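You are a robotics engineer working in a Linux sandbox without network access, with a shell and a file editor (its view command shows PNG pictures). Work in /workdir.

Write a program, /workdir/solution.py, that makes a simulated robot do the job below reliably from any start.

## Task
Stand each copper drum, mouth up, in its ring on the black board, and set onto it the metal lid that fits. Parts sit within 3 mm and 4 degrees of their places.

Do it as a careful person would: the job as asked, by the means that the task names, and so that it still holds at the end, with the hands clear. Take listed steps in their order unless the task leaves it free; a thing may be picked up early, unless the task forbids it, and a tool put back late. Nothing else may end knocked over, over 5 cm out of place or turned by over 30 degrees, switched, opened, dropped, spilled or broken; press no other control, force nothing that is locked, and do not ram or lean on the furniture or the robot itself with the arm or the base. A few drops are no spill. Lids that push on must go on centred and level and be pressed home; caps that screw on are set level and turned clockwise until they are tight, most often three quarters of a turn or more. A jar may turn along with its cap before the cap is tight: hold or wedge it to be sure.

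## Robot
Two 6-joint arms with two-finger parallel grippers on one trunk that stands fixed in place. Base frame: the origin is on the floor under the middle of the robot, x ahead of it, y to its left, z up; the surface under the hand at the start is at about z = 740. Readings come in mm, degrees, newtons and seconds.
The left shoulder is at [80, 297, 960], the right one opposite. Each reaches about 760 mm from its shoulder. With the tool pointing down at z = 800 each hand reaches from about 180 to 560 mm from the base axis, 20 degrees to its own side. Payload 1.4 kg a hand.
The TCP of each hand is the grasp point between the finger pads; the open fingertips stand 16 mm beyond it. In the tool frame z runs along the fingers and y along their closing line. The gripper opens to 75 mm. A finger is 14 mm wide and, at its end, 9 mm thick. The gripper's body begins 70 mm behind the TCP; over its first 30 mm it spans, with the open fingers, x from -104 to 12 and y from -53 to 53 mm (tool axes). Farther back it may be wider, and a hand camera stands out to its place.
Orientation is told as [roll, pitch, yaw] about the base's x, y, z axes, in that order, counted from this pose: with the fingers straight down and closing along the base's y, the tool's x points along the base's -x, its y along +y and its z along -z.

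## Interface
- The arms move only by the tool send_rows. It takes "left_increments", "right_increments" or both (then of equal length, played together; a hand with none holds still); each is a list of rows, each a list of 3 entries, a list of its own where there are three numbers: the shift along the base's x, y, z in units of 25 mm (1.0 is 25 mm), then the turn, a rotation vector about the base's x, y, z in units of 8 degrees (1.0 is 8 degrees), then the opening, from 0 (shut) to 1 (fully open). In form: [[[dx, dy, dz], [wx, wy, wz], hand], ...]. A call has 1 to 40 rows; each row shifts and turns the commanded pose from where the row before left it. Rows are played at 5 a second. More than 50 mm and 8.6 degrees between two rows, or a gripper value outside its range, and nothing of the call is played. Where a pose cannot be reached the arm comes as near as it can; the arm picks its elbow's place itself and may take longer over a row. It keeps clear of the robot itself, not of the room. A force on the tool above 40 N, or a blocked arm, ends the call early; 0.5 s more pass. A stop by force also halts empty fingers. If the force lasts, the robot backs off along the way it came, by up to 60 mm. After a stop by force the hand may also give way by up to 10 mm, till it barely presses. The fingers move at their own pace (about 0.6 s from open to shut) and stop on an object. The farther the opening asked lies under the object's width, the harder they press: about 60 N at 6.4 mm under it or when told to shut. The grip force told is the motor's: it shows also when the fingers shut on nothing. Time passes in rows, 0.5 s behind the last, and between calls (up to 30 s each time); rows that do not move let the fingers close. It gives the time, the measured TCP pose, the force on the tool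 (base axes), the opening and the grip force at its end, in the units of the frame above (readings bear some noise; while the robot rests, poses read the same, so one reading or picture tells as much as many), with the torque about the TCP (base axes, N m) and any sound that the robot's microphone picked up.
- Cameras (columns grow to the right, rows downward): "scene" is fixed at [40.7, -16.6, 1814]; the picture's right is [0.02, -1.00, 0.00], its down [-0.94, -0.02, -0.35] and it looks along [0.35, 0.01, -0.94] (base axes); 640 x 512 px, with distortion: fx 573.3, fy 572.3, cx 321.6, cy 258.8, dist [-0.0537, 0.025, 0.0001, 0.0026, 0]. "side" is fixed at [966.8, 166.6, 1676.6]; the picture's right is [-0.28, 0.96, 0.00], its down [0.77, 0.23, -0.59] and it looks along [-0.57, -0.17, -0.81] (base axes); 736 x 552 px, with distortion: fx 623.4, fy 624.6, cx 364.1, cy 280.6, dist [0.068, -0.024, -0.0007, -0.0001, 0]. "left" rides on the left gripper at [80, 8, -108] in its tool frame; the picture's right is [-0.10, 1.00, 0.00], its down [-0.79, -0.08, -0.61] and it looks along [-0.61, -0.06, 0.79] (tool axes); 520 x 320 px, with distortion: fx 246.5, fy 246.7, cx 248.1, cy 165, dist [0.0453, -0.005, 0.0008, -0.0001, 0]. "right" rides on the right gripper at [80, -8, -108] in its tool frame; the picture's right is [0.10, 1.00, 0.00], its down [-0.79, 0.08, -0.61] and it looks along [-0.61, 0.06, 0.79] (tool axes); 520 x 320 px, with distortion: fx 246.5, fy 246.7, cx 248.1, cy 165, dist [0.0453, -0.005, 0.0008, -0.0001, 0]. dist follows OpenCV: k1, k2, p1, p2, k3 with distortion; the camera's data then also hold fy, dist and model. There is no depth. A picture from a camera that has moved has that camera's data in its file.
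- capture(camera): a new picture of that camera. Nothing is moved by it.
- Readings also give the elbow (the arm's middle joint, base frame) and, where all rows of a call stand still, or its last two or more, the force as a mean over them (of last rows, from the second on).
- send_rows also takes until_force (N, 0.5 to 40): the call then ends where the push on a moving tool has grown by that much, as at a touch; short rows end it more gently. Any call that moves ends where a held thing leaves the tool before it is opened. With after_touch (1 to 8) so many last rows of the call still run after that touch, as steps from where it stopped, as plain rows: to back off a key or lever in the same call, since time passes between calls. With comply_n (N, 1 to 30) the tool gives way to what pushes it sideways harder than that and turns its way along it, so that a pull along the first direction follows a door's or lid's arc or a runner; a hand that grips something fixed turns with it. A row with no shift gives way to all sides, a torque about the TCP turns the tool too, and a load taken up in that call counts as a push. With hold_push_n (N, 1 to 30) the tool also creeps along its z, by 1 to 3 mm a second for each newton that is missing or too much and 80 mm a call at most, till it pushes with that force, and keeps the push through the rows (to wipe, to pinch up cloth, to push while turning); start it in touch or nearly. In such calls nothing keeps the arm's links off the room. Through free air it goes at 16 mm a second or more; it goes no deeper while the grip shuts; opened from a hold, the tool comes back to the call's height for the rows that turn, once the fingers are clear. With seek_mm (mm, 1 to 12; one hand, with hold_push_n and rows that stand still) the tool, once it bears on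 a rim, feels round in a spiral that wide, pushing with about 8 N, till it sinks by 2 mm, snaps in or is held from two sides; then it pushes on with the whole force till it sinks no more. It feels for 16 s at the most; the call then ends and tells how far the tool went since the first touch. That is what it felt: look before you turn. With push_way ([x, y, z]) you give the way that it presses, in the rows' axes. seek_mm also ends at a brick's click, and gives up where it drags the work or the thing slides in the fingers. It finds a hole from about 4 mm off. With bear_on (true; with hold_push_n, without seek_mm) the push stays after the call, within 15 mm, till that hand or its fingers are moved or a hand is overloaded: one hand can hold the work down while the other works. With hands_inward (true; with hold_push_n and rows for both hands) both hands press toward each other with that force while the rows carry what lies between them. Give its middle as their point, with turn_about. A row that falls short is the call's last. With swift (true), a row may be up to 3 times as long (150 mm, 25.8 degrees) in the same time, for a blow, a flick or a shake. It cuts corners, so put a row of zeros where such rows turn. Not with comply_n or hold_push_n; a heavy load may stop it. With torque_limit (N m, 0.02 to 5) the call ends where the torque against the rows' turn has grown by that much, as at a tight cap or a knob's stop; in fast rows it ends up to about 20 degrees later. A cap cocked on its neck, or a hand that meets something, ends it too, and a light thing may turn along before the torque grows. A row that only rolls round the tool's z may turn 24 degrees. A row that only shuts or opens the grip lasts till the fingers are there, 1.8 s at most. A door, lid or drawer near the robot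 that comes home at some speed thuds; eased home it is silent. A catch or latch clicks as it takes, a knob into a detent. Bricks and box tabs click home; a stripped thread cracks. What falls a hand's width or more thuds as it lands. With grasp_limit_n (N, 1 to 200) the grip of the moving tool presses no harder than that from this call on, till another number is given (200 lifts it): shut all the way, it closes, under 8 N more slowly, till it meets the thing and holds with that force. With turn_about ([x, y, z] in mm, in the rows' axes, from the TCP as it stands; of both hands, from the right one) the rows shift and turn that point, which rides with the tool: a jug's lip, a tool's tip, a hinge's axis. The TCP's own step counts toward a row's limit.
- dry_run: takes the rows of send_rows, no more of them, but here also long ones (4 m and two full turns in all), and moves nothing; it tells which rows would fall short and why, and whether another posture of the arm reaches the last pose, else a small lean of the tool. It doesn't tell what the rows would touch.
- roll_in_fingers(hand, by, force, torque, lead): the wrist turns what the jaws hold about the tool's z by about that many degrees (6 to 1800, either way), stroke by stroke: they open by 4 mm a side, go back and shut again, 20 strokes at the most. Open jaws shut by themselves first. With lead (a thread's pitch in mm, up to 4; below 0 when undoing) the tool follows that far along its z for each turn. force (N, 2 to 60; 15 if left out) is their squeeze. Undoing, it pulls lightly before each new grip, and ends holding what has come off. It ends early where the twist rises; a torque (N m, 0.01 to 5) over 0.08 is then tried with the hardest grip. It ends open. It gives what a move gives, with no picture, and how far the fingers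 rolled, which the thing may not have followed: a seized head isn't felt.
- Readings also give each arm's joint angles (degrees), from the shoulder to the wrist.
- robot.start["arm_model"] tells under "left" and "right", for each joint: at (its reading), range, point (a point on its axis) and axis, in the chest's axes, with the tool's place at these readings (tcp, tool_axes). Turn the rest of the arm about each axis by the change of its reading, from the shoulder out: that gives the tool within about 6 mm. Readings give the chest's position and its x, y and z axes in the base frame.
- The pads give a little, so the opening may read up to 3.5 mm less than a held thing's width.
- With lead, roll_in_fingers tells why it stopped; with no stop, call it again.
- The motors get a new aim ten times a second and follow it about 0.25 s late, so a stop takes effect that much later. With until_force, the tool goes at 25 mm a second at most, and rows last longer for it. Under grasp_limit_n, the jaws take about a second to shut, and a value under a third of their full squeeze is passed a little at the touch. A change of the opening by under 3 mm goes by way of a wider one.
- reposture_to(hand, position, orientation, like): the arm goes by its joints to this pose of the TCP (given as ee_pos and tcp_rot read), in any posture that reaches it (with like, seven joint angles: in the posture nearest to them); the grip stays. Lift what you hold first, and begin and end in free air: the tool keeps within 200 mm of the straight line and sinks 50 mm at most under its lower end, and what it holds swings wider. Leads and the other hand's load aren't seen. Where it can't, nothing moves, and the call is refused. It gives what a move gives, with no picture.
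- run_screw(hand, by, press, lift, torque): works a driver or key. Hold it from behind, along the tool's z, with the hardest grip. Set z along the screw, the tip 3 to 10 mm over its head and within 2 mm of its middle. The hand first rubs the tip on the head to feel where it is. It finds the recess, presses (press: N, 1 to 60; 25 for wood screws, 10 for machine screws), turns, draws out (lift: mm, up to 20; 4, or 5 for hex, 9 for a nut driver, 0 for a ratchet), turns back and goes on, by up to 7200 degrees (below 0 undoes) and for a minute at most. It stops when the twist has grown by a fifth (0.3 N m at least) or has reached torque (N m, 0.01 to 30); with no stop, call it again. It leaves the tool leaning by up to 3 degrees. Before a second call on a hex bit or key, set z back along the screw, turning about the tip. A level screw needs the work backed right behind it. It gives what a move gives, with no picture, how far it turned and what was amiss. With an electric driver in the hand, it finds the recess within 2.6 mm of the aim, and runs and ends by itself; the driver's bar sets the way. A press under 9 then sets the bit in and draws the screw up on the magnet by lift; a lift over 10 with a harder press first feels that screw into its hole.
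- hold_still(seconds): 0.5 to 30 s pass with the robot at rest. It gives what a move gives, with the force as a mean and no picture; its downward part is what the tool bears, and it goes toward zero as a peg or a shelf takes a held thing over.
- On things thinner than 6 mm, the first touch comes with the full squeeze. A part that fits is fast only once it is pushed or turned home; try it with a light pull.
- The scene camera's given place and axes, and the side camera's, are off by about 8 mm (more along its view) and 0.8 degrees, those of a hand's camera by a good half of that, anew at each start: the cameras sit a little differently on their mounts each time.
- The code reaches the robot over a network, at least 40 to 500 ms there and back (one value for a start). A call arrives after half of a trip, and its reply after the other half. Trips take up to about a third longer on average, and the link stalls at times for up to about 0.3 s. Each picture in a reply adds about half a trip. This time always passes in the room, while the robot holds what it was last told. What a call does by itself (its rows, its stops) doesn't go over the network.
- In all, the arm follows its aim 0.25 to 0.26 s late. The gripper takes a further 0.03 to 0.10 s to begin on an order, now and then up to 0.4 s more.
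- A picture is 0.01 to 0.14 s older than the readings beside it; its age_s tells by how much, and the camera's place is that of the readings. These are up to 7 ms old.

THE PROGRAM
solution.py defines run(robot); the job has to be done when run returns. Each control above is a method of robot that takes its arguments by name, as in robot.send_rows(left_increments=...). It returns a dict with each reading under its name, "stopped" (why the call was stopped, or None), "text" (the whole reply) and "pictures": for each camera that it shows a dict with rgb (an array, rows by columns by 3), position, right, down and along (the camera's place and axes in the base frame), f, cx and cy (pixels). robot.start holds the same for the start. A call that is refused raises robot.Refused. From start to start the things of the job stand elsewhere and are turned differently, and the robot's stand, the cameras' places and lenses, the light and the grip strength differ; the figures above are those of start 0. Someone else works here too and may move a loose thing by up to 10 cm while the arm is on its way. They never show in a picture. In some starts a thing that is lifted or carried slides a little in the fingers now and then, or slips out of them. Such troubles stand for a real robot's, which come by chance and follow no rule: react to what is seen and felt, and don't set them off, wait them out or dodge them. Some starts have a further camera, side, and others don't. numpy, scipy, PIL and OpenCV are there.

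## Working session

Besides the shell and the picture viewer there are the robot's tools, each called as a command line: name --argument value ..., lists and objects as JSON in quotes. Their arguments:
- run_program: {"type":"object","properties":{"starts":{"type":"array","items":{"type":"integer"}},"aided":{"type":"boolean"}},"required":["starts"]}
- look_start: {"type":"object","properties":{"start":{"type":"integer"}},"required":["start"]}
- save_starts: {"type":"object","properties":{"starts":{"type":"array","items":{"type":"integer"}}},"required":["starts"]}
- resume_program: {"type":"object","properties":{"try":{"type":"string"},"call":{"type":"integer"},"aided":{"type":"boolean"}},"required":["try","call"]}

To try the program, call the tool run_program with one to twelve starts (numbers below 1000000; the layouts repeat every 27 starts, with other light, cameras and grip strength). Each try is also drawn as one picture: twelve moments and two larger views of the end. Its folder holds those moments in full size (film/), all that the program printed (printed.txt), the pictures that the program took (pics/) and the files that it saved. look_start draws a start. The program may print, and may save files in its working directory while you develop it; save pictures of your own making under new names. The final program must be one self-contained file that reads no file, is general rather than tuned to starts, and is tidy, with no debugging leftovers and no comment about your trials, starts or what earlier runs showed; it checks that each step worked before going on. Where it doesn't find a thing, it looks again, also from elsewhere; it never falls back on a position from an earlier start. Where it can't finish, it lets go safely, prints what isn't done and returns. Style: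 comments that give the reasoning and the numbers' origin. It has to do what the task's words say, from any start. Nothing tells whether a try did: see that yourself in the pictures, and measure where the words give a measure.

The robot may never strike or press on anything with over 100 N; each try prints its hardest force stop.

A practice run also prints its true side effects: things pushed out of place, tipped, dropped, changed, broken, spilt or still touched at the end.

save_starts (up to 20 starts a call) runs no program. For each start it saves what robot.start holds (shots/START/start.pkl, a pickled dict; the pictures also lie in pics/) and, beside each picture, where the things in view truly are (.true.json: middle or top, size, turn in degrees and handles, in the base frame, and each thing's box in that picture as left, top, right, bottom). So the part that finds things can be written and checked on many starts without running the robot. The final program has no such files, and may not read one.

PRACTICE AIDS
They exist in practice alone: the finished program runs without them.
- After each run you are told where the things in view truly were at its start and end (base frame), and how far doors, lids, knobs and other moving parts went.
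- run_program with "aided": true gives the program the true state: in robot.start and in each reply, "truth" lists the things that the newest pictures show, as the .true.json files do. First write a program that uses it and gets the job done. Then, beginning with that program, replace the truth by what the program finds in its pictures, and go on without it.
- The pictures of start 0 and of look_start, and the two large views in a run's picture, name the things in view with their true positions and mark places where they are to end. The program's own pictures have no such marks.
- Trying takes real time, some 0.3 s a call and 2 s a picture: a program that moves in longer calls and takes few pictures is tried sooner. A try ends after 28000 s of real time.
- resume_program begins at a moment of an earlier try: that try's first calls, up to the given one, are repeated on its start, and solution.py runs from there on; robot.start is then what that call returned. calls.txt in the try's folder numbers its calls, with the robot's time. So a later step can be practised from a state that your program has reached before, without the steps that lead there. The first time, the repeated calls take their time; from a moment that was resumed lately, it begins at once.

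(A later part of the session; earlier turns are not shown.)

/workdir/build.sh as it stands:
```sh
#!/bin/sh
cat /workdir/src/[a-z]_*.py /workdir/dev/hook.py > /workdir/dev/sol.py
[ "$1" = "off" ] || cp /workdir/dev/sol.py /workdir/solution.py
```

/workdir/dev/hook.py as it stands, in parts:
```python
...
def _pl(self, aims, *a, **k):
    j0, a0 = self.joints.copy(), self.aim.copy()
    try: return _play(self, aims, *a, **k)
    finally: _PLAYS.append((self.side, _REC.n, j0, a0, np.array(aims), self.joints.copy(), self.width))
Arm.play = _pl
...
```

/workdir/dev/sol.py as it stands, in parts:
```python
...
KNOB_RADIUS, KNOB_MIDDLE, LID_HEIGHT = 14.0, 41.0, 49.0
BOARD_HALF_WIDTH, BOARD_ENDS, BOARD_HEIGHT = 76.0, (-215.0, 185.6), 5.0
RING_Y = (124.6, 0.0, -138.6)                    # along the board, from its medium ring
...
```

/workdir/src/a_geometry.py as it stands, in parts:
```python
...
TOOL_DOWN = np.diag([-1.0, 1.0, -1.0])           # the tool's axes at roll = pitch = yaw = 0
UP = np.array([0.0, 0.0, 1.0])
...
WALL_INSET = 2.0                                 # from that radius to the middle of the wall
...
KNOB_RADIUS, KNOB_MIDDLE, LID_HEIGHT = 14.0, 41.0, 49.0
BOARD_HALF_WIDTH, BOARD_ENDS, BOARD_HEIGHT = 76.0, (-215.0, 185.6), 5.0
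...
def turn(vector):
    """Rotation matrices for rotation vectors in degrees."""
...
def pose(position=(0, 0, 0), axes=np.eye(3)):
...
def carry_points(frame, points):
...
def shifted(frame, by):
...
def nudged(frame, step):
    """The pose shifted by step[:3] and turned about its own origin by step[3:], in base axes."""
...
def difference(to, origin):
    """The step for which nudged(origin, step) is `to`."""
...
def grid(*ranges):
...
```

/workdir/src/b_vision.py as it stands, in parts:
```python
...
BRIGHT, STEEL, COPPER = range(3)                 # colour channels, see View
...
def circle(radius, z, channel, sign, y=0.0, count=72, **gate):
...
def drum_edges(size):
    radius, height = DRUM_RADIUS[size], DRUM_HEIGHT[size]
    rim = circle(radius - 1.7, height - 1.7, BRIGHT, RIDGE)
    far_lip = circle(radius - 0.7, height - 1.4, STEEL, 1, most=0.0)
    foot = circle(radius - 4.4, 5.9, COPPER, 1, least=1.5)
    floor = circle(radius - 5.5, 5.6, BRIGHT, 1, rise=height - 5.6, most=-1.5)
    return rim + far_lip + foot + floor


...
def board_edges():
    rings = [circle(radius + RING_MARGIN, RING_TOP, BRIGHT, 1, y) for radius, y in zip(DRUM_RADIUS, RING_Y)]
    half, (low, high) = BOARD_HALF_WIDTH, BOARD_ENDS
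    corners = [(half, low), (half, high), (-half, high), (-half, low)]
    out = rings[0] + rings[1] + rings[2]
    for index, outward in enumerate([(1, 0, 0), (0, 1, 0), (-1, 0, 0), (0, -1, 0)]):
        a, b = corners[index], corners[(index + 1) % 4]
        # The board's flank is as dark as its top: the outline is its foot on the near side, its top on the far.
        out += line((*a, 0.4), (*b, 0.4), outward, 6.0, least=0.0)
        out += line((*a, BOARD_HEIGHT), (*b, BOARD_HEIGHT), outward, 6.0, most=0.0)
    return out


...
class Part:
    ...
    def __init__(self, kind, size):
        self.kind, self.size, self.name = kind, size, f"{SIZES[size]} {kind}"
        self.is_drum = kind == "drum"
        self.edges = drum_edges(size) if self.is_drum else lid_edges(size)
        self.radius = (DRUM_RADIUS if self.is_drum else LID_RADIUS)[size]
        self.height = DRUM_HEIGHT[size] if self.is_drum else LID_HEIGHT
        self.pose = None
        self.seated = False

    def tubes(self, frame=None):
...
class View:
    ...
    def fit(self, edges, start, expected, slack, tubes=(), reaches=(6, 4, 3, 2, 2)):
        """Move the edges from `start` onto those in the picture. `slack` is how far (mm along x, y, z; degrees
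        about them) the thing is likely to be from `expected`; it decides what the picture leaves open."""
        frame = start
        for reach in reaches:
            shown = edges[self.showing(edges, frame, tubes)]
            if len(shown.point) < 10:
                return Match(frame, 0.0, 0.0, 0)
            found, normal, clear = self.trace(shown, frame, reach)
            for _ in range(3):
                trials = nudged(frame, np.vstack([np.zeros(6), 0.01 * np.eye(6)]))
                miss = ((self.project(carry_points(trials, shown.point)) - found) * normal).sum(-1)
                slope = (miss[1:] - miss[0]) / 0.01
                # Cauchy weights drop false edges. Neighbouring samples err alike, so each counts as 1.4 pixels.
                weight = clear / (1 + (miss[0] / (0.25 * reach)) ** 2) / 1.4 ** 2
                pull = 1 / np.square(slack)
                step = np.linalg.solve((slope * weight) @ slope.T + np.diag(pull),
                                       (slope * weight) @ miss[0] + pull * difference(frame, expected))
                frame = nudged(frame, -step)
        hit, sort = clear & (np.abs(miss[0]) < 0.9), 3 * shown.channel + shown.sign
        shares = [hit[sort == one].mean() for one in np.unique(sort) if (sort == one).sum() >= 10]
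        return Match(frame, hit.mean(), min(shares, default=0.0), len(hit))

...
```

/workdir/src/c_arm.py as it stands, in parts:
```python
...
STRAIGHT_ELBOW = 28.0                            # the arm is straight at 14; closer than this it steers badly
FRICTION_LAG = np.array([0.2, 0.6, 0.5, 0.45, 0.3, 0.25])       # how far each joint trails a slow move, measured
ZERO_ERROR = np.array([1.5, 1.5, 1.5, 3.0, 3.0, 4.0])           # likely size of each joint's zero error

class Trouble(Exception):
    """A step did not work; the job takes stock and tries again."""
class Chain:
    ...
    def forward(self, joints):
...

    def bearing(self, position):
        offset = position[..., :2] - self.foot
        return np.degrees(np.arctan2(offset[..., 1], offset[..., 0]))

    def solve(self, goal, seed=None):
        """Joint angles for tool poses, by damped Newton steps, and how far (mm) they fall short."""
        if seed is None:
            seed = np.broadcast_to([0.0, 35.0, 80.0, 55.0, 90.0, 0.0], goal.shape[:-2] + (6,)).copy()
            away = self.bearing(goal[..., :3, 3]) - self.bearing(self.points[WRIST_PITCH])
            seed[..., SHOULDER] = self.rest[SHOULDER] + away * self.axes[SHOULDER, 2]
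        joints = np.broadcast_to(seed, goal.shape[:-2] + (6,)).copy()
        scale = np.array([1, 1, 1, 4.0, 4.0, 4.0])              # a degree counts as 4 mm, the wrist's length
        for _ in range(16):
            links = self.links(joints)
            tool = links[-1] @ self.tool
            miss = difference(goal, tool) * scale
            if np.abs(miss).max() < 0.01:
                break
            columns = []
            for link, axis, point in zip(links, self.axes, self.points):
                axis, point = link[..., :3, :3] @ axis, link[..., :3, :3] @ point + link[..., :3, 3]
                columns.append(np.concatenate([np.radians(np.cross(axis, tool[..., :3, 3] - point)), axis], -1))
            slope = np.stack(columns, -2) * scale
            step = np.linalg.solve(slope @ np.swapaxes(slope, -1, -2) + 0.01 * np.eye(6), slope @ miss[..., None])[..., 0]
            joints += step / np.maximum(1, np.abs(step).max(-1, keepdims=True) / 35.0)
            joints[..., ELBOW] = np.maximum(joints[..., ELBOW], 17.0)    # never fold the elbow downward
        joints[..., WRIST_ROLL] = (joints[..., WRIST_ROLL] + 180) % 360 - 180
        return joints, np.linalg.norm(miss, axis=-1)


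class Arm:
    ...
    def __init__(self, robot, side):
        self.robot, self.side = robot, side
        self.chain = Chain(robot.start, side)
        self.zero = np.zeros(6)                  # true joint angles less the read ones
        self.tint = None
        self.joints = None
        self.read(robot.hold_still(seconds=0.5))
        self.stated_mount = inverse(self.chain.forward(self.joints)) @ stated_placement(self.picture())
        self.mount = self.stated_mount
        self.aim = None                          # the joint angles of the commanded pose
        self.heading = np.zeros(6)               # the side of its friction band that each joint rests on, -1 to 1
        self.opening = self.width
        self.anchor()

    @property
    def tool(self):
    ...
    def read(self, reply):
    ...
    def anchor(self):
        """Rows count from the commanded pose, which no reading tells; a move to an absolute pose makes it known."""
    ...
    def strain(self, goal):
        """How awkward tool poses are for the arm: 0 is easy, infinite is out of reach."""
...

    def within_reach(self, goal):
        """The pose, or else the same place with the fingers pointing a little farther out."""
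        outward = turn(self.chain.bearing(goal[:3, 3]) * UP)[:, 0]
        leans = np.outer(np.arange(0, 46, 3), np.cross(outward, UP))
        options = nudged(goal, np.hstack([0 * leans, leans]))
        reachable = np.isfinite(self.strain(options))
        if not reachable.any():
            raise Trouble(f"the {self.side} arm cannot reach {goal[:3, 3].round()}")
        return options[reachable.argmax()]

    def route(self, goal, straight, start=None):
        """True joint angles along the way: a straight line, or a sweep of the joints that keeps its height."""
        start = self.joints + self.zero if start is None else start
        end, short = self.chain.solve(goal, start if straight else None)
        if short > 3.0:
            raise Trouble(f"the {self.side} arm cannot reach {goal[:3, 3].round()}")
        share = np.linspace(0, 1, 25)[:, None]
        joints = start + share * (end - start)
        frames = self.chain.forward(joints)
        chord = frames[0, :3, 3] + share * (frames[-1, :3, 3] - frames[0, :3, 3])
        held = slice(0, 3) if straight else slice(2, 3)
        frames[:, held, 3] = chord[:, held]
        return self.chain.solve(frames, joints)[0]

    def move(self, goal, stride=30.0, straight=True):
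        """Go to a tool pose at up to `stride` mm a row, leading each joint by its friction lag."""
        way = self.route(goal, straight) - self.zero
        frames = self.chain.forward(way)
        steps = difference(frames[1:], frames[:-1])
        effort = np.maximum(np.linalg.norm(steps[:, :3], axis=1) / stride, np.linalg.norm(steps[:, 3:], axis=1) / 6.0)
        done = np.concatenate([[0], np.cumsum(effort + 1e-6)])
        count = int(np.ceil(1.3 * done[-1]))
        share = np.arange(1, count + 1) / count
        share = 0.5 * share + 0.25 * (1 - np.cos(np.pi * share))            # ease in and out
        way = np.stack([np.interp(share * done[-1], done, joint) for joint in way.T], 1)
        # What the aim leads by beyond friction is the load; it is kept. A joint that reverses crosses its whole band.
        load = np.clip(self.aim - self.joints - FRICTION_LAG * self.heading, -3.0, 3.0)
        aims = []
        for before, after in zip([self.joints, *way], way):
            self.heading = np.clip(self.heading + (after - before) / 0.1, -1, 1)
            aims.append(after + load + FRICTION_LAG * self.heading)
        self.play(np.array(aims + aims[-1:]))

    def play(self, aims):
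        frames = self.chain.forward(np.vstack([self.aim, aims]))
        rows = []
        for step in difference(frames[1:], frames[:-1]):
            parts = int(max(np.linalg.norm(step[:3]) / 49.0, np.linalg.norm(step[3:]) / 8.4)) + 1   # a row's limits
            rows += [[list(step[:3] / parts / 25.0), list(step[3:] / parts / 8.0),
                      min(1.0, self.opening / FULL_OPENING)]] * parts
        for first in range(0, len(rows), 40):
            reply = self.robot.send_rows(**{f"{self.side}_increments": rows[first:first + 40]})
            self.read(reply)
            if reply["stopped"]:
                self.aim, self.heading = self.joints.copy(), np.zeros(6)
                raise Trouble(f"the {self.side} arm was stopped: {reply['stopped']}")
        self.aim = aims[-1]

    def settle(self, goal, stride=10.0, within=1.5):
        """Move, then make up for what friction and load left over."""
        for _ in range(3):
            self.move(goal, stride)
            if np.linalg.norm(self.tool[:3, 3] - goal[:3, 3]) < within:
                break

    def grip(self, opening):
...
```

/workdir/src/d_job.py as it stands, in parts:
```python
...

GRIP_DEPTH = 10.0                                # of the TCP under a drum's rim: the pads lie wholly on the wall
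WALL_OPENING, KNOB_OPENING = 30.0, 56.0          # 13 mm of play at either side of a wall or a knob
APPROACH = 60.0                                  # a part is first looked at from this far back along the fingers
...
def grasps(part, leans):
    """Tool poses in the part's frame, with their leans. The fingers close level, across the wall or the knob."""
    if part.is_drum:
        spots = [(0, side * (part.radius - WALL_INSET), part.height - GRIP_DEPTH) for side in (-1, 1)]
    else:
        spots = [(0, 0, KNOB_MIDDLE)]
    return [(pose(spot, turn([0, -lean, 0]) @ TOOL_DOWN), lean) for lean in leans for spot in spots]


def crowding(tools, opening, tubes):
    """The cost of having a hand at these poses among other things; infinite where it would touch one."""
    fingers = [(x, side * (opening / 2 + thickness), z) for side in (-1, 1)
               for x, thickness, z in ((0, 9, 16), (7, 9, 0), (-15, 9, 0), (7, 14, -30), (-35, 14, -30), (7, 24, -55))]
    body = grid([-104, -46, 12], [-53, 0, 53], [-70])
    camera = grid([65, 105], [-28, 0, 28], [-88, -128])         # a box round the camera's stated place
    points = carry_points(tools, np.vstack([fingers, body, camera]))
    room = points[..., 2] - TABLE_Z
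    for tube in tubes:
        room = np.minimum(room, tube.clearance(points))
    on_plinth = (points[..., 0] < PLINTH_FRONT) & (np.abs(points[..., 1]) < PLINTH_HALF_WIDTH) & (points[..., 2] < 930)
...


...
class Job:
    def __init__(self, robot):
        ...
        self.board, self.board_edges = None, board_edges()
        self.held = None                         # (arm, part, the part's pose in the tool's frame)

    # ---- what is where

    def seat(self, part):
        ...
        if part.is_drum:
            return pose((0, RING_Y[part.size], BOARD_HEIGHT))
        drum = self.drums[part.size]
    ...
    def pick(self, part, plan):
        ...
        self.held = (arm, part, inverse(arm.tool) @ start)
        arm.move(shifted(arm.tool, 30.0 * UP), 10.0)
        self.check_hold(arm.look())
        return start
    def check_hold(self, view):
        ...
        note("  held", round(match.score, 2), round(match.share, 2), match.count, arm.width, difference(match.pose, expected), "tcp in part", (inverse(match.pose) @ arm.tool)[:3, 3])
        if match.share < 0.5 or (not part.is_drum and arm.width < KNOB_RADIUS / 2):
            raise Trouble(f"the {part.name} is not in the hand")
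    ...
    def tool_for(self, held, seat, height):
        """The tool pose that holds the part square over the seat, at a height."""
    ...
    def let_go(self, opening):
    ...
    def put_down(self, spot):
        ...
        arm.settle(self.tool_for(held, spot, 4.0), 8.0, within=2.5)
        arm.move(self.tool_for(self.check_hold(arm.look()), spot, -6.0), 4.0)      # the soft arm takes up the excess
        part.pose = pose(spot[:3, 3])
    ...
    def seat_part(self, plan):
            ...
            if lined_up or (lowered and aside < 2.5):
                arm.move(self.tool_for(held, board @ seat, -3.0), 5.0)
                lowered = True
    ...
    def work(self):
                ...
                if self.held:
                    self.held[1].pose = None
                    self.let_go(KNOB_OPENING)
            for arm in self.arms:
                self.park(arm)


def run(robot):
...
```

View /tmp/m.png

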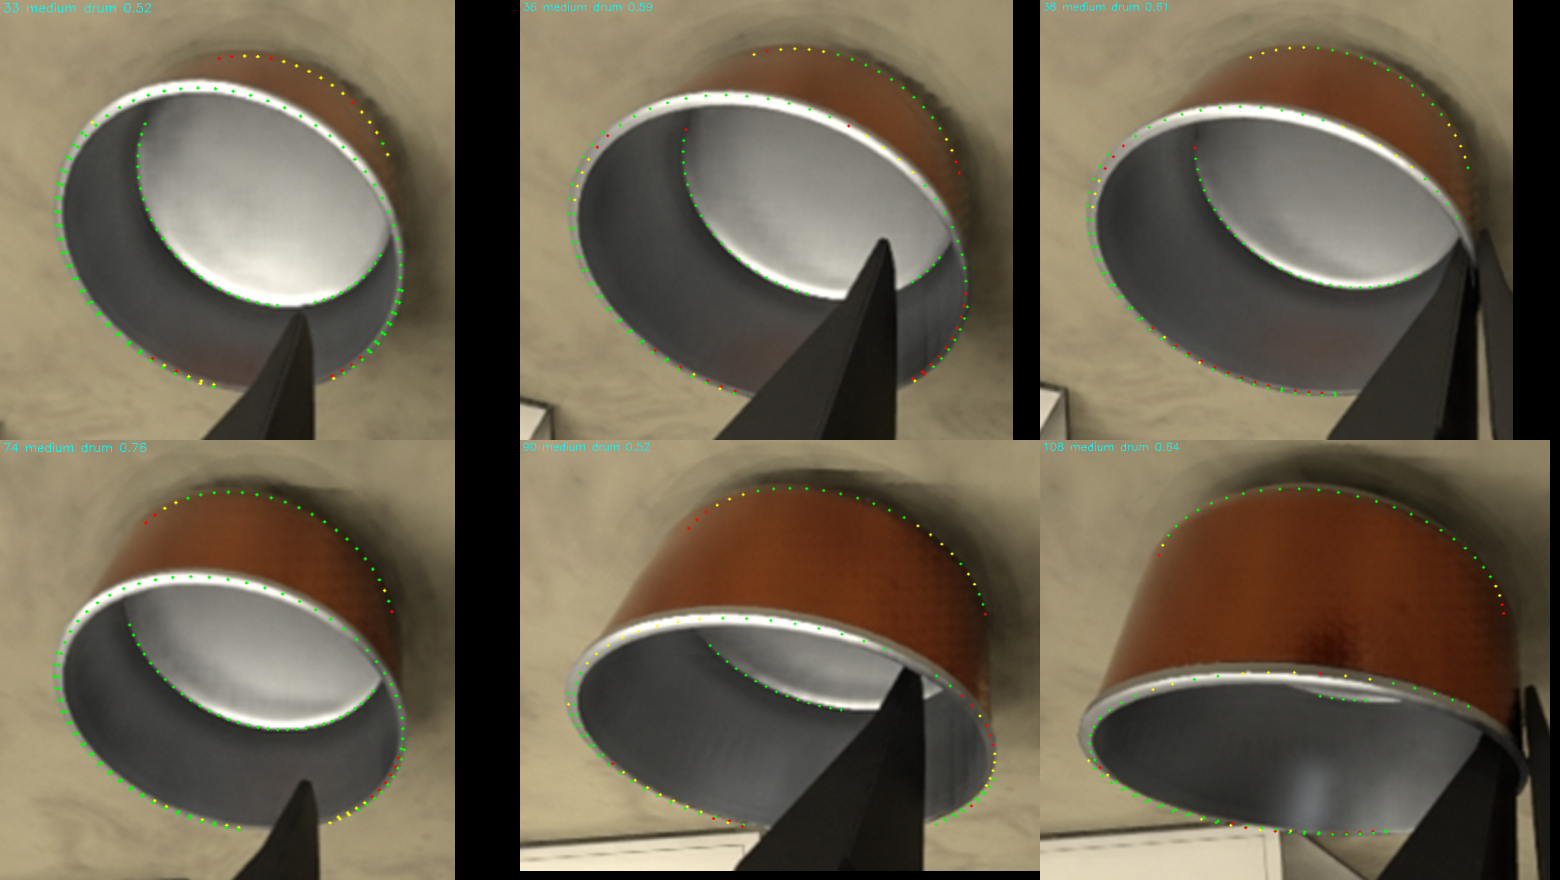

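```bash
cd /workdir && python3 - <<'E'
s=open('src/c_arm.py').read()
s=s.replace("""FRICTION_LAG = np.array([0.2, 0.6, 0.5, 0.45, 0.3, 0.25])       # how far each joint trails a slow move, measured
""","""FRICTION_LAG = np.array([0.2, 0.8, 0.55, 0.4, 0.38, 0.3])       # how far each joint trails a slow move, measured
COMPLIANCE = np.array([0.7, 0.7, 0.7, 1.9, 1.9, 1.9])           # degrees that each joint gives for 1 N m, measured
""")
s=s.replace("""    def bearing(self, position):
""","""    def slopes(self, links, position):
        \"\"\"For each joint, how a point on the hand moves (mm) and turns (degrees) for a degree of it.\"\"\"
        columns = []
        for link, axis, point in zip(links, self.axes, self.points):
            axis, point = link[..., :3, :3] @ axis, link[..., :3, :3] @ point + link[..., :3, 3]
            columns.append(np.concatenate([np.radians(np.cross(axis, position - point)), axis], -1))
        return np.stack(columns, -2)

    def bearing(self, position):
""")
s=s.replace("""            columns = []
            for link, axis, point in zip(links, self.axes, self.points):
                axis, point = link[..., :3, :3] @ axis, link[..., :3, :3] @ point + link[..., :3, 3]
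                columns.append(np.concatenate([np.radians(np.cross(axis, tool[..., :3, 3] - point)), axis], -1))
            slope = np.stack(columns, -2) * scale
""","""            slope = self.slopes(links, tool[..., :3, 3]) * scale
""")
s=s.replace("""        self.heading = np.zeros(6)               # the side of its friction band that each joint rests on, -1 to 1
""","""        self.leads = np.array([-FRICTION_LAG, FRICTION_LAG])    # of the aim, to move each joint back or forth
        self.load = (0.0, np.zeros(3))           # the weight in the hand (N), and where it acts in the tool's frame
""")
a=s.index("    def within_reach"); b=s.index("    def route")
s=s[:a]+'''    def within_reach(self, goal):
        """The pose, or else the nearest one with the fingers pointing farther out or the hand drawn in."""
        if np.isfinite(self.strain(goal)):
            return goal
        outward = turn(self.chain.bearing(goal[:3, 3]) * UP)[:, 0]
        pull, lean = grid(np.arange(0, 160, 15), np.arange(0, 46, 3)).T
        options = nudged(goal, np.hstack([np.outer(pull, -outward), np.outer(lean, np.cross(outward, UP))]))
        cost = self.strain(options) + pull + 2 * lean
        if not np.isfinite(cost.min()):
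            raise Trouble(f"the {self.side} arm cannot reach {goal[:3, 3].round()}")
        return options[cost.argmin()]

'''+s[b:]
a=s.index("    def move"); b=s.index("    def play")
s=s[:a]+'''    def sag(self, joints):
        """How far the load in the hand pulls each joint down from its aim."""
        weight, centre = self.load
        links = self.chain.links(joints)
        position = carry_points(links[-1] @ self.chain.tool, centre[None])[..., 0, :]
        return -COMPLIANCE * weight * np.degrees(self.chain.slopes(links, position)[..., 2]) / 1000.0

    def move(self, goal, stride=30.0, straight=True, free=True):
        """Go to a tool pose at up to `stride` mm a row. Each joint's aim leads by its friction and its load;
        a `free` move, one that touches nothing, also shows how great those leads must be."""
        way = self.route(goal, straight) - self.zero
        frames = self.chain.forward(way)
        steps = difference(frames[1:], frames[:-1])
        effort = np.maximum(np.linalg.norm(steps[:, :3], axis=1) / stride, np.linalg.norm(steps[:, 3:], axis=1) / 6.0)
        done = np.concatenate([[0], np.cumsum(effort + 1e-6)])
        count = max(3, int(np.ceil(1.4 * done[-1])))
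        share = np.arange(1, count + 1) / count
        share = 0.3 * share + 0.35 * (1 - np.cos(np.pi * share))            # ease in and out
        way = np.stack([np.interp(share * done[-1], done, joint) for joint in way.T], 1)
        aims, aim, rest, heading = [], self.aim, self.joints, np.zeros(6)
        for joints, sag in zip(way, self.sag(way)):
            moving = np.abs(joints - rest) > 0.06               # less than that is the readings' noise
            heading = np.where(moving, np.sign(joints - rest), heading)
            rest = np.where(moving, joints, rest)
            low, high = rest - sag + self.leads
            aim = np.where(heading > 0, high, np.where(heading < 0, low, np.clip(aim, low, high)))
            aims.append(aim)
        self.play(np.array(aims + [aim]))
        if free:
            lead = self.aim - self.joints + sag
            self.leads += 0.6 * (heading == [[-1], [1]]) * np.clip(lead - self.leads, -0.6, 0.6)
            self.leads = np.clip(self.leads, [[-2.5], [-0.5]] * FRICTION_LAG, [[0.5], [2.5]] * FRICTION_LAG)
            self.leads[1] = np.maximum(self.leads[1], self.leads[0] + 0.5 * FRICTION_LAG)

    def relax(self):
        """Aim at where the arm is, so that it neither carries nor pushes anything."""
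        self.load = (0.0, np.zeros(3))
        self.play(np.linspace(self.aim, self.joints + self.leads.mean(0), 3)[1:])

'''+s[b:]
s=s.replace("""                self.aim, self.heading = self.joints.copy(), np.zeros(6)
""","""                self.anchor()
""")
s=s.replace("""        for _ in range(3):
            self.move(goal, stride)
""","""        for _ in range(4):
            self.move(goal, stride)
""")
open('src/c_arm.py','w').write(s)

s=open('src/b_vision.py').read()
s=s.replace("""        hit, sort = clear & (np.abs(miss[0]) < 0.9), 3 * shown.channel + shown.sign
""","""        # Near the camera, the 0.8 mm by which rounded edges shift with the view are more than a pixel.
        tolerance = np.maximum(0.9, 0.8 * self.focal[0] / np.linalg.norm(carry_points(frame, shown.point) - self.eye, axis=1))
        hit, sort = clear & (np.abs(miss[0]) < tolerance), 3 * shown.channel + shown.sign
""")
s=s.replace("""        self.pose = None
        self.seated = False
""","""        self.weight = (DRUM_WEIGHT if self.is_drum else LID_WEIGHT)[size]
        self.pose = None
        self.seated = False
""")
open('src/b_vision.py','w').write(s)
s=open('src/a_geometry.py').read()
s=s.replace("""BOARD_HALF_WIDTH,""","""DRUM_WEIGHT, LID_WEIGHT = (2.0, 2.6, 3.3), (1.0, 1.3, 1.6)      # N, from how far the arm sags
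BOARD_HALF_WIDTH,""",1)
open('src/a_geometry.py','w').write(s)

s=open('src/d_job.py').read()
s=s.replace("""GRIP_DEPTH = 10.0                                # of the TCP under a drum's rim: the pads lie wholly on the wall
WALL_OPENING, KNOB_OPENING = 30.0, 56.0 ""","""GRIP_DEPTH = 4.0                                 # of the TCP under a drum's rim: deeper, the fingers' broad backs meet it
WALL_OPENING, KNOB_OPENING = 40.0, 56.0 """)
a=s.index("    if part.is_drum:\n        spots"); b=s.index("def crowding")
s=s[:a]+'''    if not part.is_drum:
        return [(pose((0, 0, KNOB_MIDDLE), turn([0, -lean, 0]) @ TOOL_DOWN), lean) for lean in leans]
    # A finger is wider on the side away from the camera; its width lies centred on the curved wall.
    return [(pose((0.22 * lean - 8.5, side * (part.radius - WALL_INSET), part.height - GRIP_DEPTH),
                  turn([0, -lean, 0]) @ TOOL_DOWN), lean) for lean in leans if lean >= 0 for side in (-1, 1)]


'''+s[b:]
s=s.replace("((0, 9, 16), (7, 9, 0), (-15, 9, 0), (7, 14, -30), (-35, 14, -30), (7, 24, -55))","((0, 9, 16), (7, 9, 0), (-24, 9, 3), (7, 14, -30), (-38, 14, -10), (7, 24, -55))")
s=s.replace("""        arm.move(shifted(arm.tool, 30.0 * UP), 10.0)
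        self.check_hold""","""        arm.load = (part.weight, carry_points(self.held[2], 0.4 * part.height * UP[None])[0])
        arm.move(shifted(arm.tool, 30.0 * UP), 10.0)
        self.check_hold""")
s=s.replace("""        self.held = None
        arm.grip(opening)
""","""        self.held = None
        arm.relax()
        arm.grip(opening)
""")
s=s.replace("spot, -6.0), 4.0)  ","spot, -4.0), 4.0, free=False)  ")
s=s.replace("arm.move(self.tool_for(held, board @ seat, -3.0), 5.0)","arm.move(self.tool_for(held, board @ seat, -3.0), 5.0, free=False)")
open('src/d_job.py','w').write(s)
s=open('dev/hook.py').read()
s=s.replace("self.joints.copy(), self.width))","self.joints.copy(), self.width, self.load, self.sag(self.joints), self.leads.copy()))")
open('dev/hook.py','w').write(s)
E
./build.sh
```

```text
(no output)
```

run_program --starts '[5]'

```text
start 5: the program ran to its end; ended at 404 s after 247 calls; force stops 0; side effects: none; picture: runs/007_start5/film.png
truly, at the start (base frame, mm): small sample drum middle [372.0, 143.0, 766.0], turned 157.0 degrees; small sample lid middle [494.0, -319.0, 764.0], turned -92.0 degrees; medium sample drum middle [581.0, 8.0, 770.0], turned -33.0 degrees; medium sample lid middle [408.0, -648.0, 764.0], turned 7.0 degrees; large sample drum middle [512.0, -169.0, 774.0], turned -93.0 degrees; large sample lid middle [547.0, -519.0, 764.0], turned -90.0 degrees
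truly, at the end (base frame, mm): small sample drum middle [372.0, 143.0, 766.0], turned 157.0 degrees; small sample lid middle [494.0, -319.0, 764.0], turned -92.0 degrees; medium sample drum middle [336.0, -230.0, 778.0], turned -84.0 degrees; medium sample lid middle [408.0, -648.0, 764.0], turned 7.0 degrees; large sample drum middle [512.0, -169.0, 774.0], turned -93.0 degrees; large sample lid middle [547.0, -519.0, 764.0], turned -90.0 degrees
8.1 -50.2  56.3]
[227 p 87]   board 0.98 133 [ 0.7  0.7  0.1 -0.3  0.2  0. ]
[227 p 87]   OFFSET [-1.4  0.7  2.7] 0.7 lowered
[228 p 87]       mv r [ 346.5 -283.8  798.6] len 5.25 err [-1.1  0.9  4.9  0.6  0.1  0. ] F [-3.5, -1.3, 4.9]
Taking stock again: the medium drum does not go home.
[231 p 87]       mv r [ 345.1 -282.6  843.8] len 40.0 err [ 0.6 -0.5  3.3 -0.1  0.1  0. ] F [-1.3, -1.2, -2.5]
[232 p 87]       mv r [ 345.7 -283.1  905. ] len 57.9 err [-1.9  0.2  0.2  0.  -0.   0. ] F [-1.2, -0.9, -2.5]
[233 p 87]       mv r [ 137.2 -537.8 1000. ] len 341.52 err [ 0.1  0.8 -0.6 -0.  -0.2  0.1] F [1.3, 0.9, -3.0]
[235 p 89]   confirm small lid 0.94 [ 0.1 -0.1  0.8 -0.  -0.2 -0. ]
[235 p 89]   confirm medium lid 0.94 [-0.   0.1  2.3 -0.3 -0.2 -0. ]
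[235 p 89]   confirm large lid 0.94 [ 0.  -0.1  1.2 -0.2 -0.2 -0. ]
[235 p 89]   confirm large drum 0.93 [-0.2  0.1  2.6  0.2  0.3 -0. ]
[235 p 89]   found medium drum 0.75 [ 349.6 -241.3  741.3]
[235 p 89] PLAN medium drum right [ 349.6 -241.3  740. ] [ -8.5 -51.5  56. ] lean 0 10.0 10.0 0.0 None
[236 p 89]       mv r [ 350.2 -293.5  905. ] len 336.9 err [-3.7  0.6 -0.5 -0.1  0.5 -0. ] F [-0.6, -1.0, 1.0]
[237 p 89]       mv r [ 350.2 -293.5  856. ] len 48.67 err [-1.4  1.1  1.3  0.1  0.1  0.2] F [-0.5, -0.1, 1.6]
[238 p 90]   see medium drum 0.54 0.83 149 [-4.9  8.8  6.9 -0.1  0.2 -0. ]
[238 p 90]   miss [ -1.5  -8.6 -54.3]
[239 p 90]       mv r [ 345.6 -284.6  831. ] len 27.75 err [-0.9 -0.5 -0.1  0.1  0.2 -0.1] F [-1.3, -0.5, 1.8]
[240 p 91]   see medium drum 0.77 0.88 137 [-0.4 -0.   0.9  0.4  0.2 -0. ]
[240 p 91]   miss [  0.4  -0.5 -27.7]
[241 p 91]       mv r [ 345.3 -285.   803.5] len 27.69 err [-0.4  0.6 -0.6 -0.2 -0.1  0.1] F [-0.6, -0.1, 2.5]
[242 p 92]   see medium drum 0.8 0.89 132 [ 0.1  0.4 -0.1 -0.4  0.3  0. ]
[242 p 92]   miss [ 1.  -0.3  0.7]
[243 p 92]   shut 4.2
[244 p 92]       mv r [ 344.5 -284.1  832.6] len 30.0 err [ 3.4 -0.3  4.6 -0.2 -0.7  0.2] F [-0.4, -0.5, -2.7]
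[245 p 93]   held 0.29 0.43 129 0.0 [ -5.7 -10.5 -22.7  -8.5   3.5  -0.1] tcp in part [ -8.5 -52.1  70.7]
Taking stock again: the medium drum is not in the hand.
[246 p 93] STOPPED stopped in row 1 (right hand): the held thing left the tool; the commanded pose is now the measured one
Stopping: the right arm was stopped: stopped in row 1 (right hand): the held thing left the tool; the commanded pose is now the measured one.
Not in place: small drum, medium drum, large drum, small lid, medium lid, large lid.
cpu 60.132883078
```

```bash
cd /workdir && grep -n -A62 'calibrated' runs/007_start5/printed.txt | cut -c1-170; grep -E "OFFSET|PLAN|Taking" runs/007_start5/printed.txt | cut -c1-150 | head -40
```

```text
23:[ 28 p 12] calibrated [ 345.1 -234.     0.2   -0.4    0.3   -0.1   -1.5   -0.5    1.9    0.2   -0.3   -0.2   -1.8    1.3   -0.4] [0.6 0.4 0.3 0.2 0.3 0.4] {'scene': np
24-[ 30 p 14]   found small lid 0.94 [ 501.9 -321.5  741.2]
25-[ 30 p 14]   found medium lid 0.94 [ 417.8 -650.5  742.1]
26-[ 30 p 14]   found large lid 0.94 [ 556.  -521.2  741.3]
27-[ 30 p 14]   found large drum 0.93 [ 518.9 -170.8  742.1]
28-[ 30 p 14]   found medium drum 0.92 [586.5   5.7 743.2]
29-[ 30 p 14] PLAN medium drum left [586.5   5.7 740. ] [-3.  51.5 56. ] lean 25 10.0 -40.0 18.7 [440.  20. 740.]
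30-[ 31 p 14]       mv l [549.6  51.5 905. ] len 646.51 err [ 4.8 -3.8  3.8 -0.5 -0.7 -0.2] F [0.5, -0.3, -1.0]
31-[ 32 p 14]       mv l [549.6  51.5 850.4] len 58.74 err [ 2.8  1.1  3.9 -0.4 -0.9  0.5] F [7.1, -4.2, 1.8]
32-[ 33 p 15]   see medium drum 0.69 0.77 154 [ 5.3  2.9 -1.9 -0.2 -0.6 -0. ]
33-[ 33 p 15]   miss [ -0.2  -1.7 -66.3]
34-[ 34 p 15]       mv l [567.4  57.  819.1] len 38.37 err [ 2.8 -0.5  1.  -0.2 -0.5  0.1] F [-8.4, 3.6, 0.5]
35-[ 35 p 15]       mv l [567.4  57.  819.1] len 3.05 err [ 1.6 -2.6  2.2 -0.  -0.4 -0.5] F [6.2, -2.8, 0.1]
36-[ 36 p 15]       mv l [567.4  57.  819.1] len 3.78 err [ 0.8  0.2 -1.  -0.  -0.   0.2] F [7.0, -3.9, 0.7]
37-[ 37 p 16]   see medium drum 0.66 0.75 141 [-2.4  0.6  2.5 -0.4  0.3 -0. ]
38-[ 37 p 16]   miss [ -0.2  -1.3 -24.5]
39-[ 38 p 16]       mv l [577.3  60.  796. ] len 24.5 err [-1.3  2.1 -0.1  0.3  0.1 -0.1] F [-6.8, 4.0, 0.9]
40-[ 39 p 16]       mv l [577.3  60.  796. ] len 2.49 err [-1.1 -1.8 -1.2  0.   0.2 -0.2] F [-1.6, 2.1, 1.0]
41-[ 40 p 16]       mv l [577.3  60.  796. ] len 2.4 err [0.6 1.1 0.4 0.2 0.  0.2] F [6.4, -2.8, -0.5]
42-[ 41 p 17]   see medium drum 0.54 0.72 127 [ 0.3 -0.6  0.   1.2 -0.6  0. ]
43-[ 41 p 17]   miss [-0.6  2.6  0.6]
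44-[ 42 p 17]       mv l [577.   58.3 796.9] len 2.69 err [ 1.1  2.4 -2.7 -0.1  0.   0.2] F [-2.1, 1.4, 0.1]
45-[ 43 p 17]       mv l [577.   58.3 796.9] len 3.79 err [-0.3 -0.4 -2.7  0.  -0.1 -0.1] F [-4.3, 2.3, -0.1]
46-[ 44 p 17]       mv l [577.   58.3 796.9] len 2.77 err [ 0.4  0.9 -0.2  0.   0.   0. ] F [2.2, -1.9, -1.3]
47-[ 45 p 18]   see medium drum 0.58 0.74 130 [-0.9 -1.4  0.1 -1.3  0.5 -0. ]
48-[ 45 p 18]   miss [-0.7  0.2 -1.1]
49-[ 46 p 18]   shut 3.7
50-[ 47 p 18]       mv l [577.1  59.  826.7] len 30.0 err [-6.6  4.8 -8.3  1.1  1.5 -0.1] F [-0.6, -0.2, -2.7]
51-[ 48 p 19]   held 0.67 0.81 117 3.7 [-0.3  1.5 -2.4 -0.2  0.3  0. ] tcp in part [-2.7 50.5 59.2]
52-[ 49 p 19]       mv l [570.2  63.8 829.6] len 10.97 err [-3.   1.4 -3.6  0.5  1.  -0.1] F [-6.1, 2.8, -3.8]
53-[ 50 p 19]       mv l [470.4  60.4 829.6] len 96.91 err [-2.4  6.1 -4.3  1.4  1.1  0.3] F [5.7, -2.6, -3.4]
54-[ 51 p 19]       mv l [470.4  60.4 824.9] len 6.54 err [-4.2  2.5 -1.2  0.7  0.6 -0.2] F [5.5, -2.4, -4.2]
55-[ 52 p 20]   held 0.81 0.9 115 3.7 [ 0.3  0.8  0.3  0.6 -0.5 -0. ] tcp in part [-2.4 50.5 58.3]
56-[ 53 p 20]       mv l [470.7  60.1 803. ] len 21.62 err [-3.6  1.5 -2.   0.6  0.5  0.1] F [0.4, -0.2, -1.1]
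57-[ 54 p 20]       mv l [470.7  60.1 803. ] len 4.37 err [ 0.6 -1.8  1.4 -0.1 -0.1 -0.3] F [-3.8, 3.0, -1.7]
58-[ 55 p 21]   held 0.77 0.87 115 3.7 [ 0.2  0.2  0.1  0.3 -0.3  0. ] tcp in part [-2.5 50.6 57.8]
59-[ 56 p 21]       mv l [470.9  60.1 794.5] len 10.3 err [-0.9 -0.2  2.8  0.2  0.1  0. ] F [2.0, -1.1, 2.2]
60-[ 59 p 21]       mv l [455.7  70.5 833.4] len 40.0 err [-1.2 -1.2  1.5 -0.3 -0.1  0. ] F [4.0, -2.4, -0.3]
61-[ 60 p 21]       mv l [454.5  69.3 905. ] len 70.07 err [-1.2  0.1  2.4 -0.3  0.1 -0.2] F [-1.3, -0.1, -2.0]
62-[ 61 p 21]       mv l [ 137.3  537.8 1000. ] len 572.57 err [ 1.1 -1.2  0.2 -0.1  0.2 -0.1] F [1.1, 2.6, 1.7]
63-[ 63 p 23]   confirm small lid 0.94 [ 0.1 -0.1  0.9 -0.  -0.1 -0. ]
64-[ 63 p 23]   confirm medium lid 0.94 [-0.   0.1  2.3 -0.3 -0.3 -0. ]
65-[ 63 p 23]   confirm large lid 0.94 [ 0.1 -0.1  1.  -0.2 -0.2 -0. ]
66-[ 63 p 23]   confirm medium drum 0.92 [-3.6 -1.1 -2.2 -0.   0.5  0. ]
67-[ 63 p 23]   confirm large drum 0.93 [-0.   0.   2.1  0.2  0.2 -0. ]
68-[ 63 p 23] PLAN medium drum right [440.   20.  740.7] [-8.5 51.5 56. ] lean 0 80.0 10.0 0.3 None
69-[ 64 p 23]       mv r [387.8  20.6 905. ] len 623.81 err [ 1.4 -0.4  2.2  0.5 -0.1  0.1] F [-5.9, -6.3, -2.7]
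70-[ 65 p 23]       mv r [387.8  20.6 856.7] len 50.5 err [-1.4  1.  -1.   0.2 -0.2  0.2] F [0.7, 0.3, 1.7]
71-[ 66 p 24]   see medium drum 0.54 0.89 150 [ 0.4  5.   1.4  0.7 -0.4 -0. ]
72-[ 66 p 24]   miss [  2.1   0.2 -57.9]
73-[ 67 p 24]       mv r [387.6  24.5 825.8] len 29.96 err [ 0.6 -1.  -3.6 -0.5  0.2 -0. ] F [-1.6, -1.4, 2.4]
74-[ 68 p 24]       mv r [387.6  24.5 825.8] len 3.73 err [-0.1 -0.5 -2.7 -0.5  0.3  0.1] F [-0.1, 0.0, -2.0]
75-[ 69 p 24]       mv r [387.6  24.5 825.8] len 2.72 err [-0.1 -0.3 -4.4 -0.1 -0.   0.1] F [5.5, 6.0, 0.4]
76-[ 70 p 24]       mv r [387.6  24.5 825.8] len 4.41 err [ 0.1  1.   0.6  0.2 -0.1 -0.1] F [-0.8, -1.8, -2.0]
77-[ 71 p 25]   see medium drum 0.72 0.81 144 [-1.1 -0.9  2.6 -0.2 -0.9 -0. ]
78-[ 71 p 25]   miss [ -3.2  -2.9 -27. ]
79-[ 72 p 25]       mv r [385.8  24.1 799.6] len 27.34 err [ 1.   0.6  5.   0.4 -0.1 -0. ] F [3.7, 2.7, 0.7]
80-[ 73 p 25]       mv r [385.8  24.1 799.6] len 5.19 err [ 0.2 -0.6  1.   0.2 -0.2 -0.1] F [0.3, 0.2, 1.7]
81-[ 74 p 26]   see medium drum 0.71 0.79 137 [-0.5  0.  -0.5 -0.5 -0.1 -0. ]
82-[ 74 p 26]   miss [ 0.1 -1.  -1.5]
83-[ 75 p 26]   shut 4.5
84-[ 76 p 26]       mv r [385.4  23.3 829.3] len 30.0 err [ 1.3  3.   1.3  0.2 -0.   0.1] F [2.2, 1.3, -2.2]
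85-[ 77 p 27]   held 0.41 0.62 133 0.0 [ -7.8  -1.1 -25.6  -1.3   1.6   0. ] tcp in part [-9.4 45.  80.4]
[ 30 p 14] PLAN medium drum left [586.5   5.7 740. ] [-3.  51.5 56. ] lean 25 10.0 -40.0 18.7 [440.  20. 740.]
[ 63 p 23] PLAN medium drum right [440.   20.  740.7] [-8.5 51.5 56. ] lean 0 80.0 10.0 0.3 None
Taking stock again: the right arm was stopped: stopped in row 1 (right hand): the held thing left the tool; the commanded pose is now the measured one
[ 86 p 29] PLAN medium drum right [431.4  23.9 740. ] [ -8.5 -51.5  56. ] lean 0 10.0 10.0 0.2 None
[103 p 34]   OFFSET [ 0.4 -3.2 49.1] 0.6 
[106 p 35]   OFFSET [ 1.6 -0.3 24.7] 0.3 
[108 p 36]   OFFSET [1.2 0.7 3.1] 0.4 lowered
[110 p 37]   OFFSET [1.  0.8 3.2] 0.5 lowered
[112 p 38]   OFFSET [1.1 0.9 3. ] 0.5 lowered
[114 p 39]   OFFSET [1.  0.9 3. ] 0.6 lowered
[116 p 40]   OFFSET [1.2 1.2 2.6] 0.5 lowered
[118 p 41]   OFFSET [1.  1.  2.8] 0.6 lowered
[120 p 42]   OFFSET [0.9 1.  2.9] 0.6 lowered
[122 p 43]   OFFSET [0.9 1.  2.9] 0.6 lowered
[124 p 44]   OFFSET [0.8 0.9 2.9] 0.6 lowered
[126 p 45]   OFFSET [0.8 1.  2.8] 0.6 lowered
[128 p 46]   OFFSET [0.8 1.1 2.8] 0.4 lowered
[130 p 47]   OFFSET [0.7 1.  2.9] 0.7 lowered
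Taking stock again: the medium drum does not go home.
[138 p 49] PLAN medium drum right [ 351.4 -239.4  740. ] [ -8.5 -51.5  56. ] lean 0 10.0 10.0 0.0 None
[151 p 54]   OFFSET [-0.5 -0.3 46.5] 0.2 
[154 p 55]   OFFSET [-1.1 -0.4 25.3] 0.4 
[156 p 56]   OFFSET [-0.7 -0.3  3.1] 0.6 lowered
[158 p 57]   OFFSET [-0.6 -0.4  2.9] 0.6 lowered
[160 p 58]   OFFSET [-0.6 -0.3  2.8] 0.6 lowered
[162 p 59]   OFFSET [-0.7 -0.4  2.9] 0.6 lowered
[164 p 60]   OFFSET [-0.7 -0.2  2.8] 0.6 lowered
[166 p 61]   OFFSET [-0.7 -0.2  2.8] 0.6 lowered
[168 p 62]   OFFSET [-0.8 -0.2  2.8] 0.6 lowered
[170 p 63]   OFFSET [-0.8 -0.2  2.8] 0.6 lowered
[172 p 64]   OFFSET [-0.9 -0.2  2.9] 0.6 lowered
[174 p 65]   OFFSET [-0.8 -0.1  2.8] 0.7 lowered
[176 p 66]   OFFSET [-1.  -0.1  2.9] 0.7 lowered
[178 p 67]   OFFSET [-1.  -0.1  2.9] 0.6 lowered
Taking stock again: the medium drum does not go home.
[186 p 69] PLAN medium drum right [ 350.3 -242.7  740. ] [ -8.5 -51.5  56. ] lean 0 10.0 10.0 0.0 None
[200 p 74]   OFFSET [ 0.1 -1.4 47.7] 0.3 
[203 p 75]   OFFSET [-1.6 -1.2 25.5] 0.7 
[205 p 76]   OFFSET [-1.4  0.1  2.7] 0.6 lowered
[207 p 77]   OFFSET [-1.3  0.2  2.6] 0.6 lowered
```

```bash
cd /workdir && export OMP_NUM_THREADS=1; python3 dev/ov.py runs/007_start5 106:board 108:drum 77 103:board; python3 - <<'E'
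import cv2, glob
f=sorted(glob.glob('/workdir/runs/007_start5/pics/*scene.png'))[2]
im=cv2.imread(f); c=cv2.resize(im[260:340,180:300],None,fx=6,fy=6,interpolation=cv2.INTER_CUBIC)
cv2.imwrite('/tmp/s.png',c)
E
```

```text
(no output)
```

View /tmp/m.png

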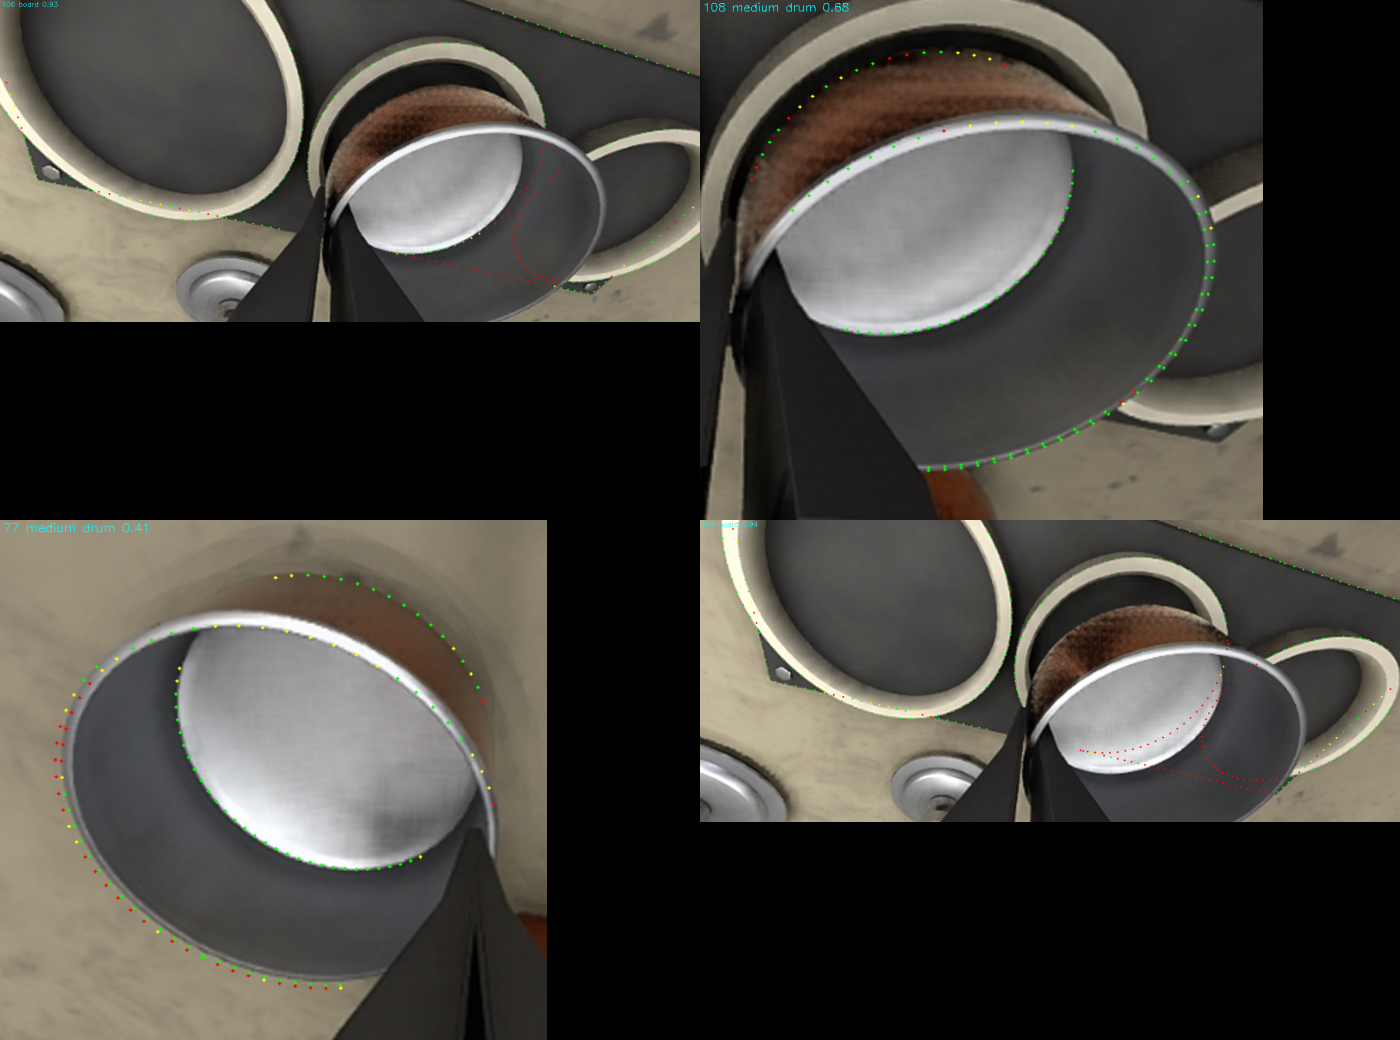

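View /tmp/s.png

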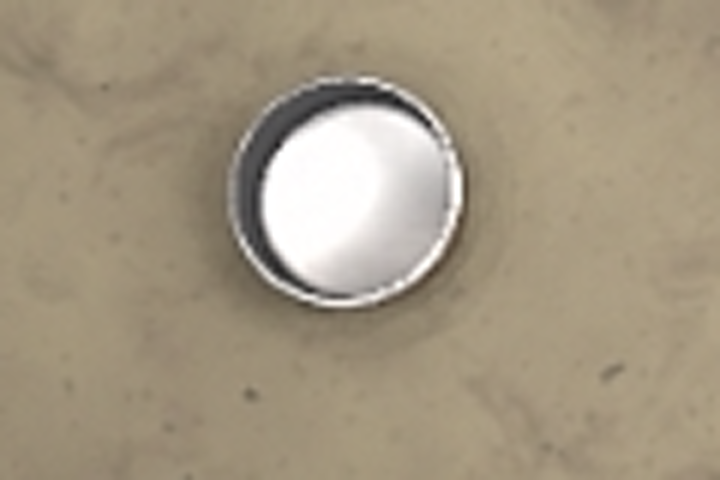

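```bash
cd /workdir && python3 - <<'E'
s=open('src/b_vision.py').read()
s=s.replace("foot = circle(radius - 4.4, 5.9, COPPER, 1, least=1.5)","foot = circle(radius - 4.4, 5.9, COPPER, 1, rise=height - 5.9, least=14.0)")
open('src/b_vision.py','w').write(s)
s=open('src/d_job.py').read()
s=s.replace("return pose((0, RING_Y[part.size], BOARD_HEIGHT))","return pose((0, RING_Y[part.size], 8.0))")
s=s.replace("""        arm.move(shifted(arm.tool, 30.0 * UP), 10.0)
        self.check_hold""","""        arm.move(shifted(arm.tool, 30.0 * UP), 10.0)
        self.check_hold""")
s=s.replace("""        if match.share < 0.5 or (not part.is_drum and arm.width < KNOB_RADIUS / 2):""","""        if match.share < 0.5 or arm.width < (1.2 if part.is_drum else KNOB_RADIUS / 2):""")
s=s.replace("""                    self.held[1].pose = None
                    self.let_go(KNOB_OPENING)
""","""                    self.held[1].pose = None
                    try:
                        self.let_go(KNOB_OPENING)
                    except Trouble:
                        pass
""")
open('src/d_job.py','w').write(s)
E
./build.sh
```

```text
(no output)
```

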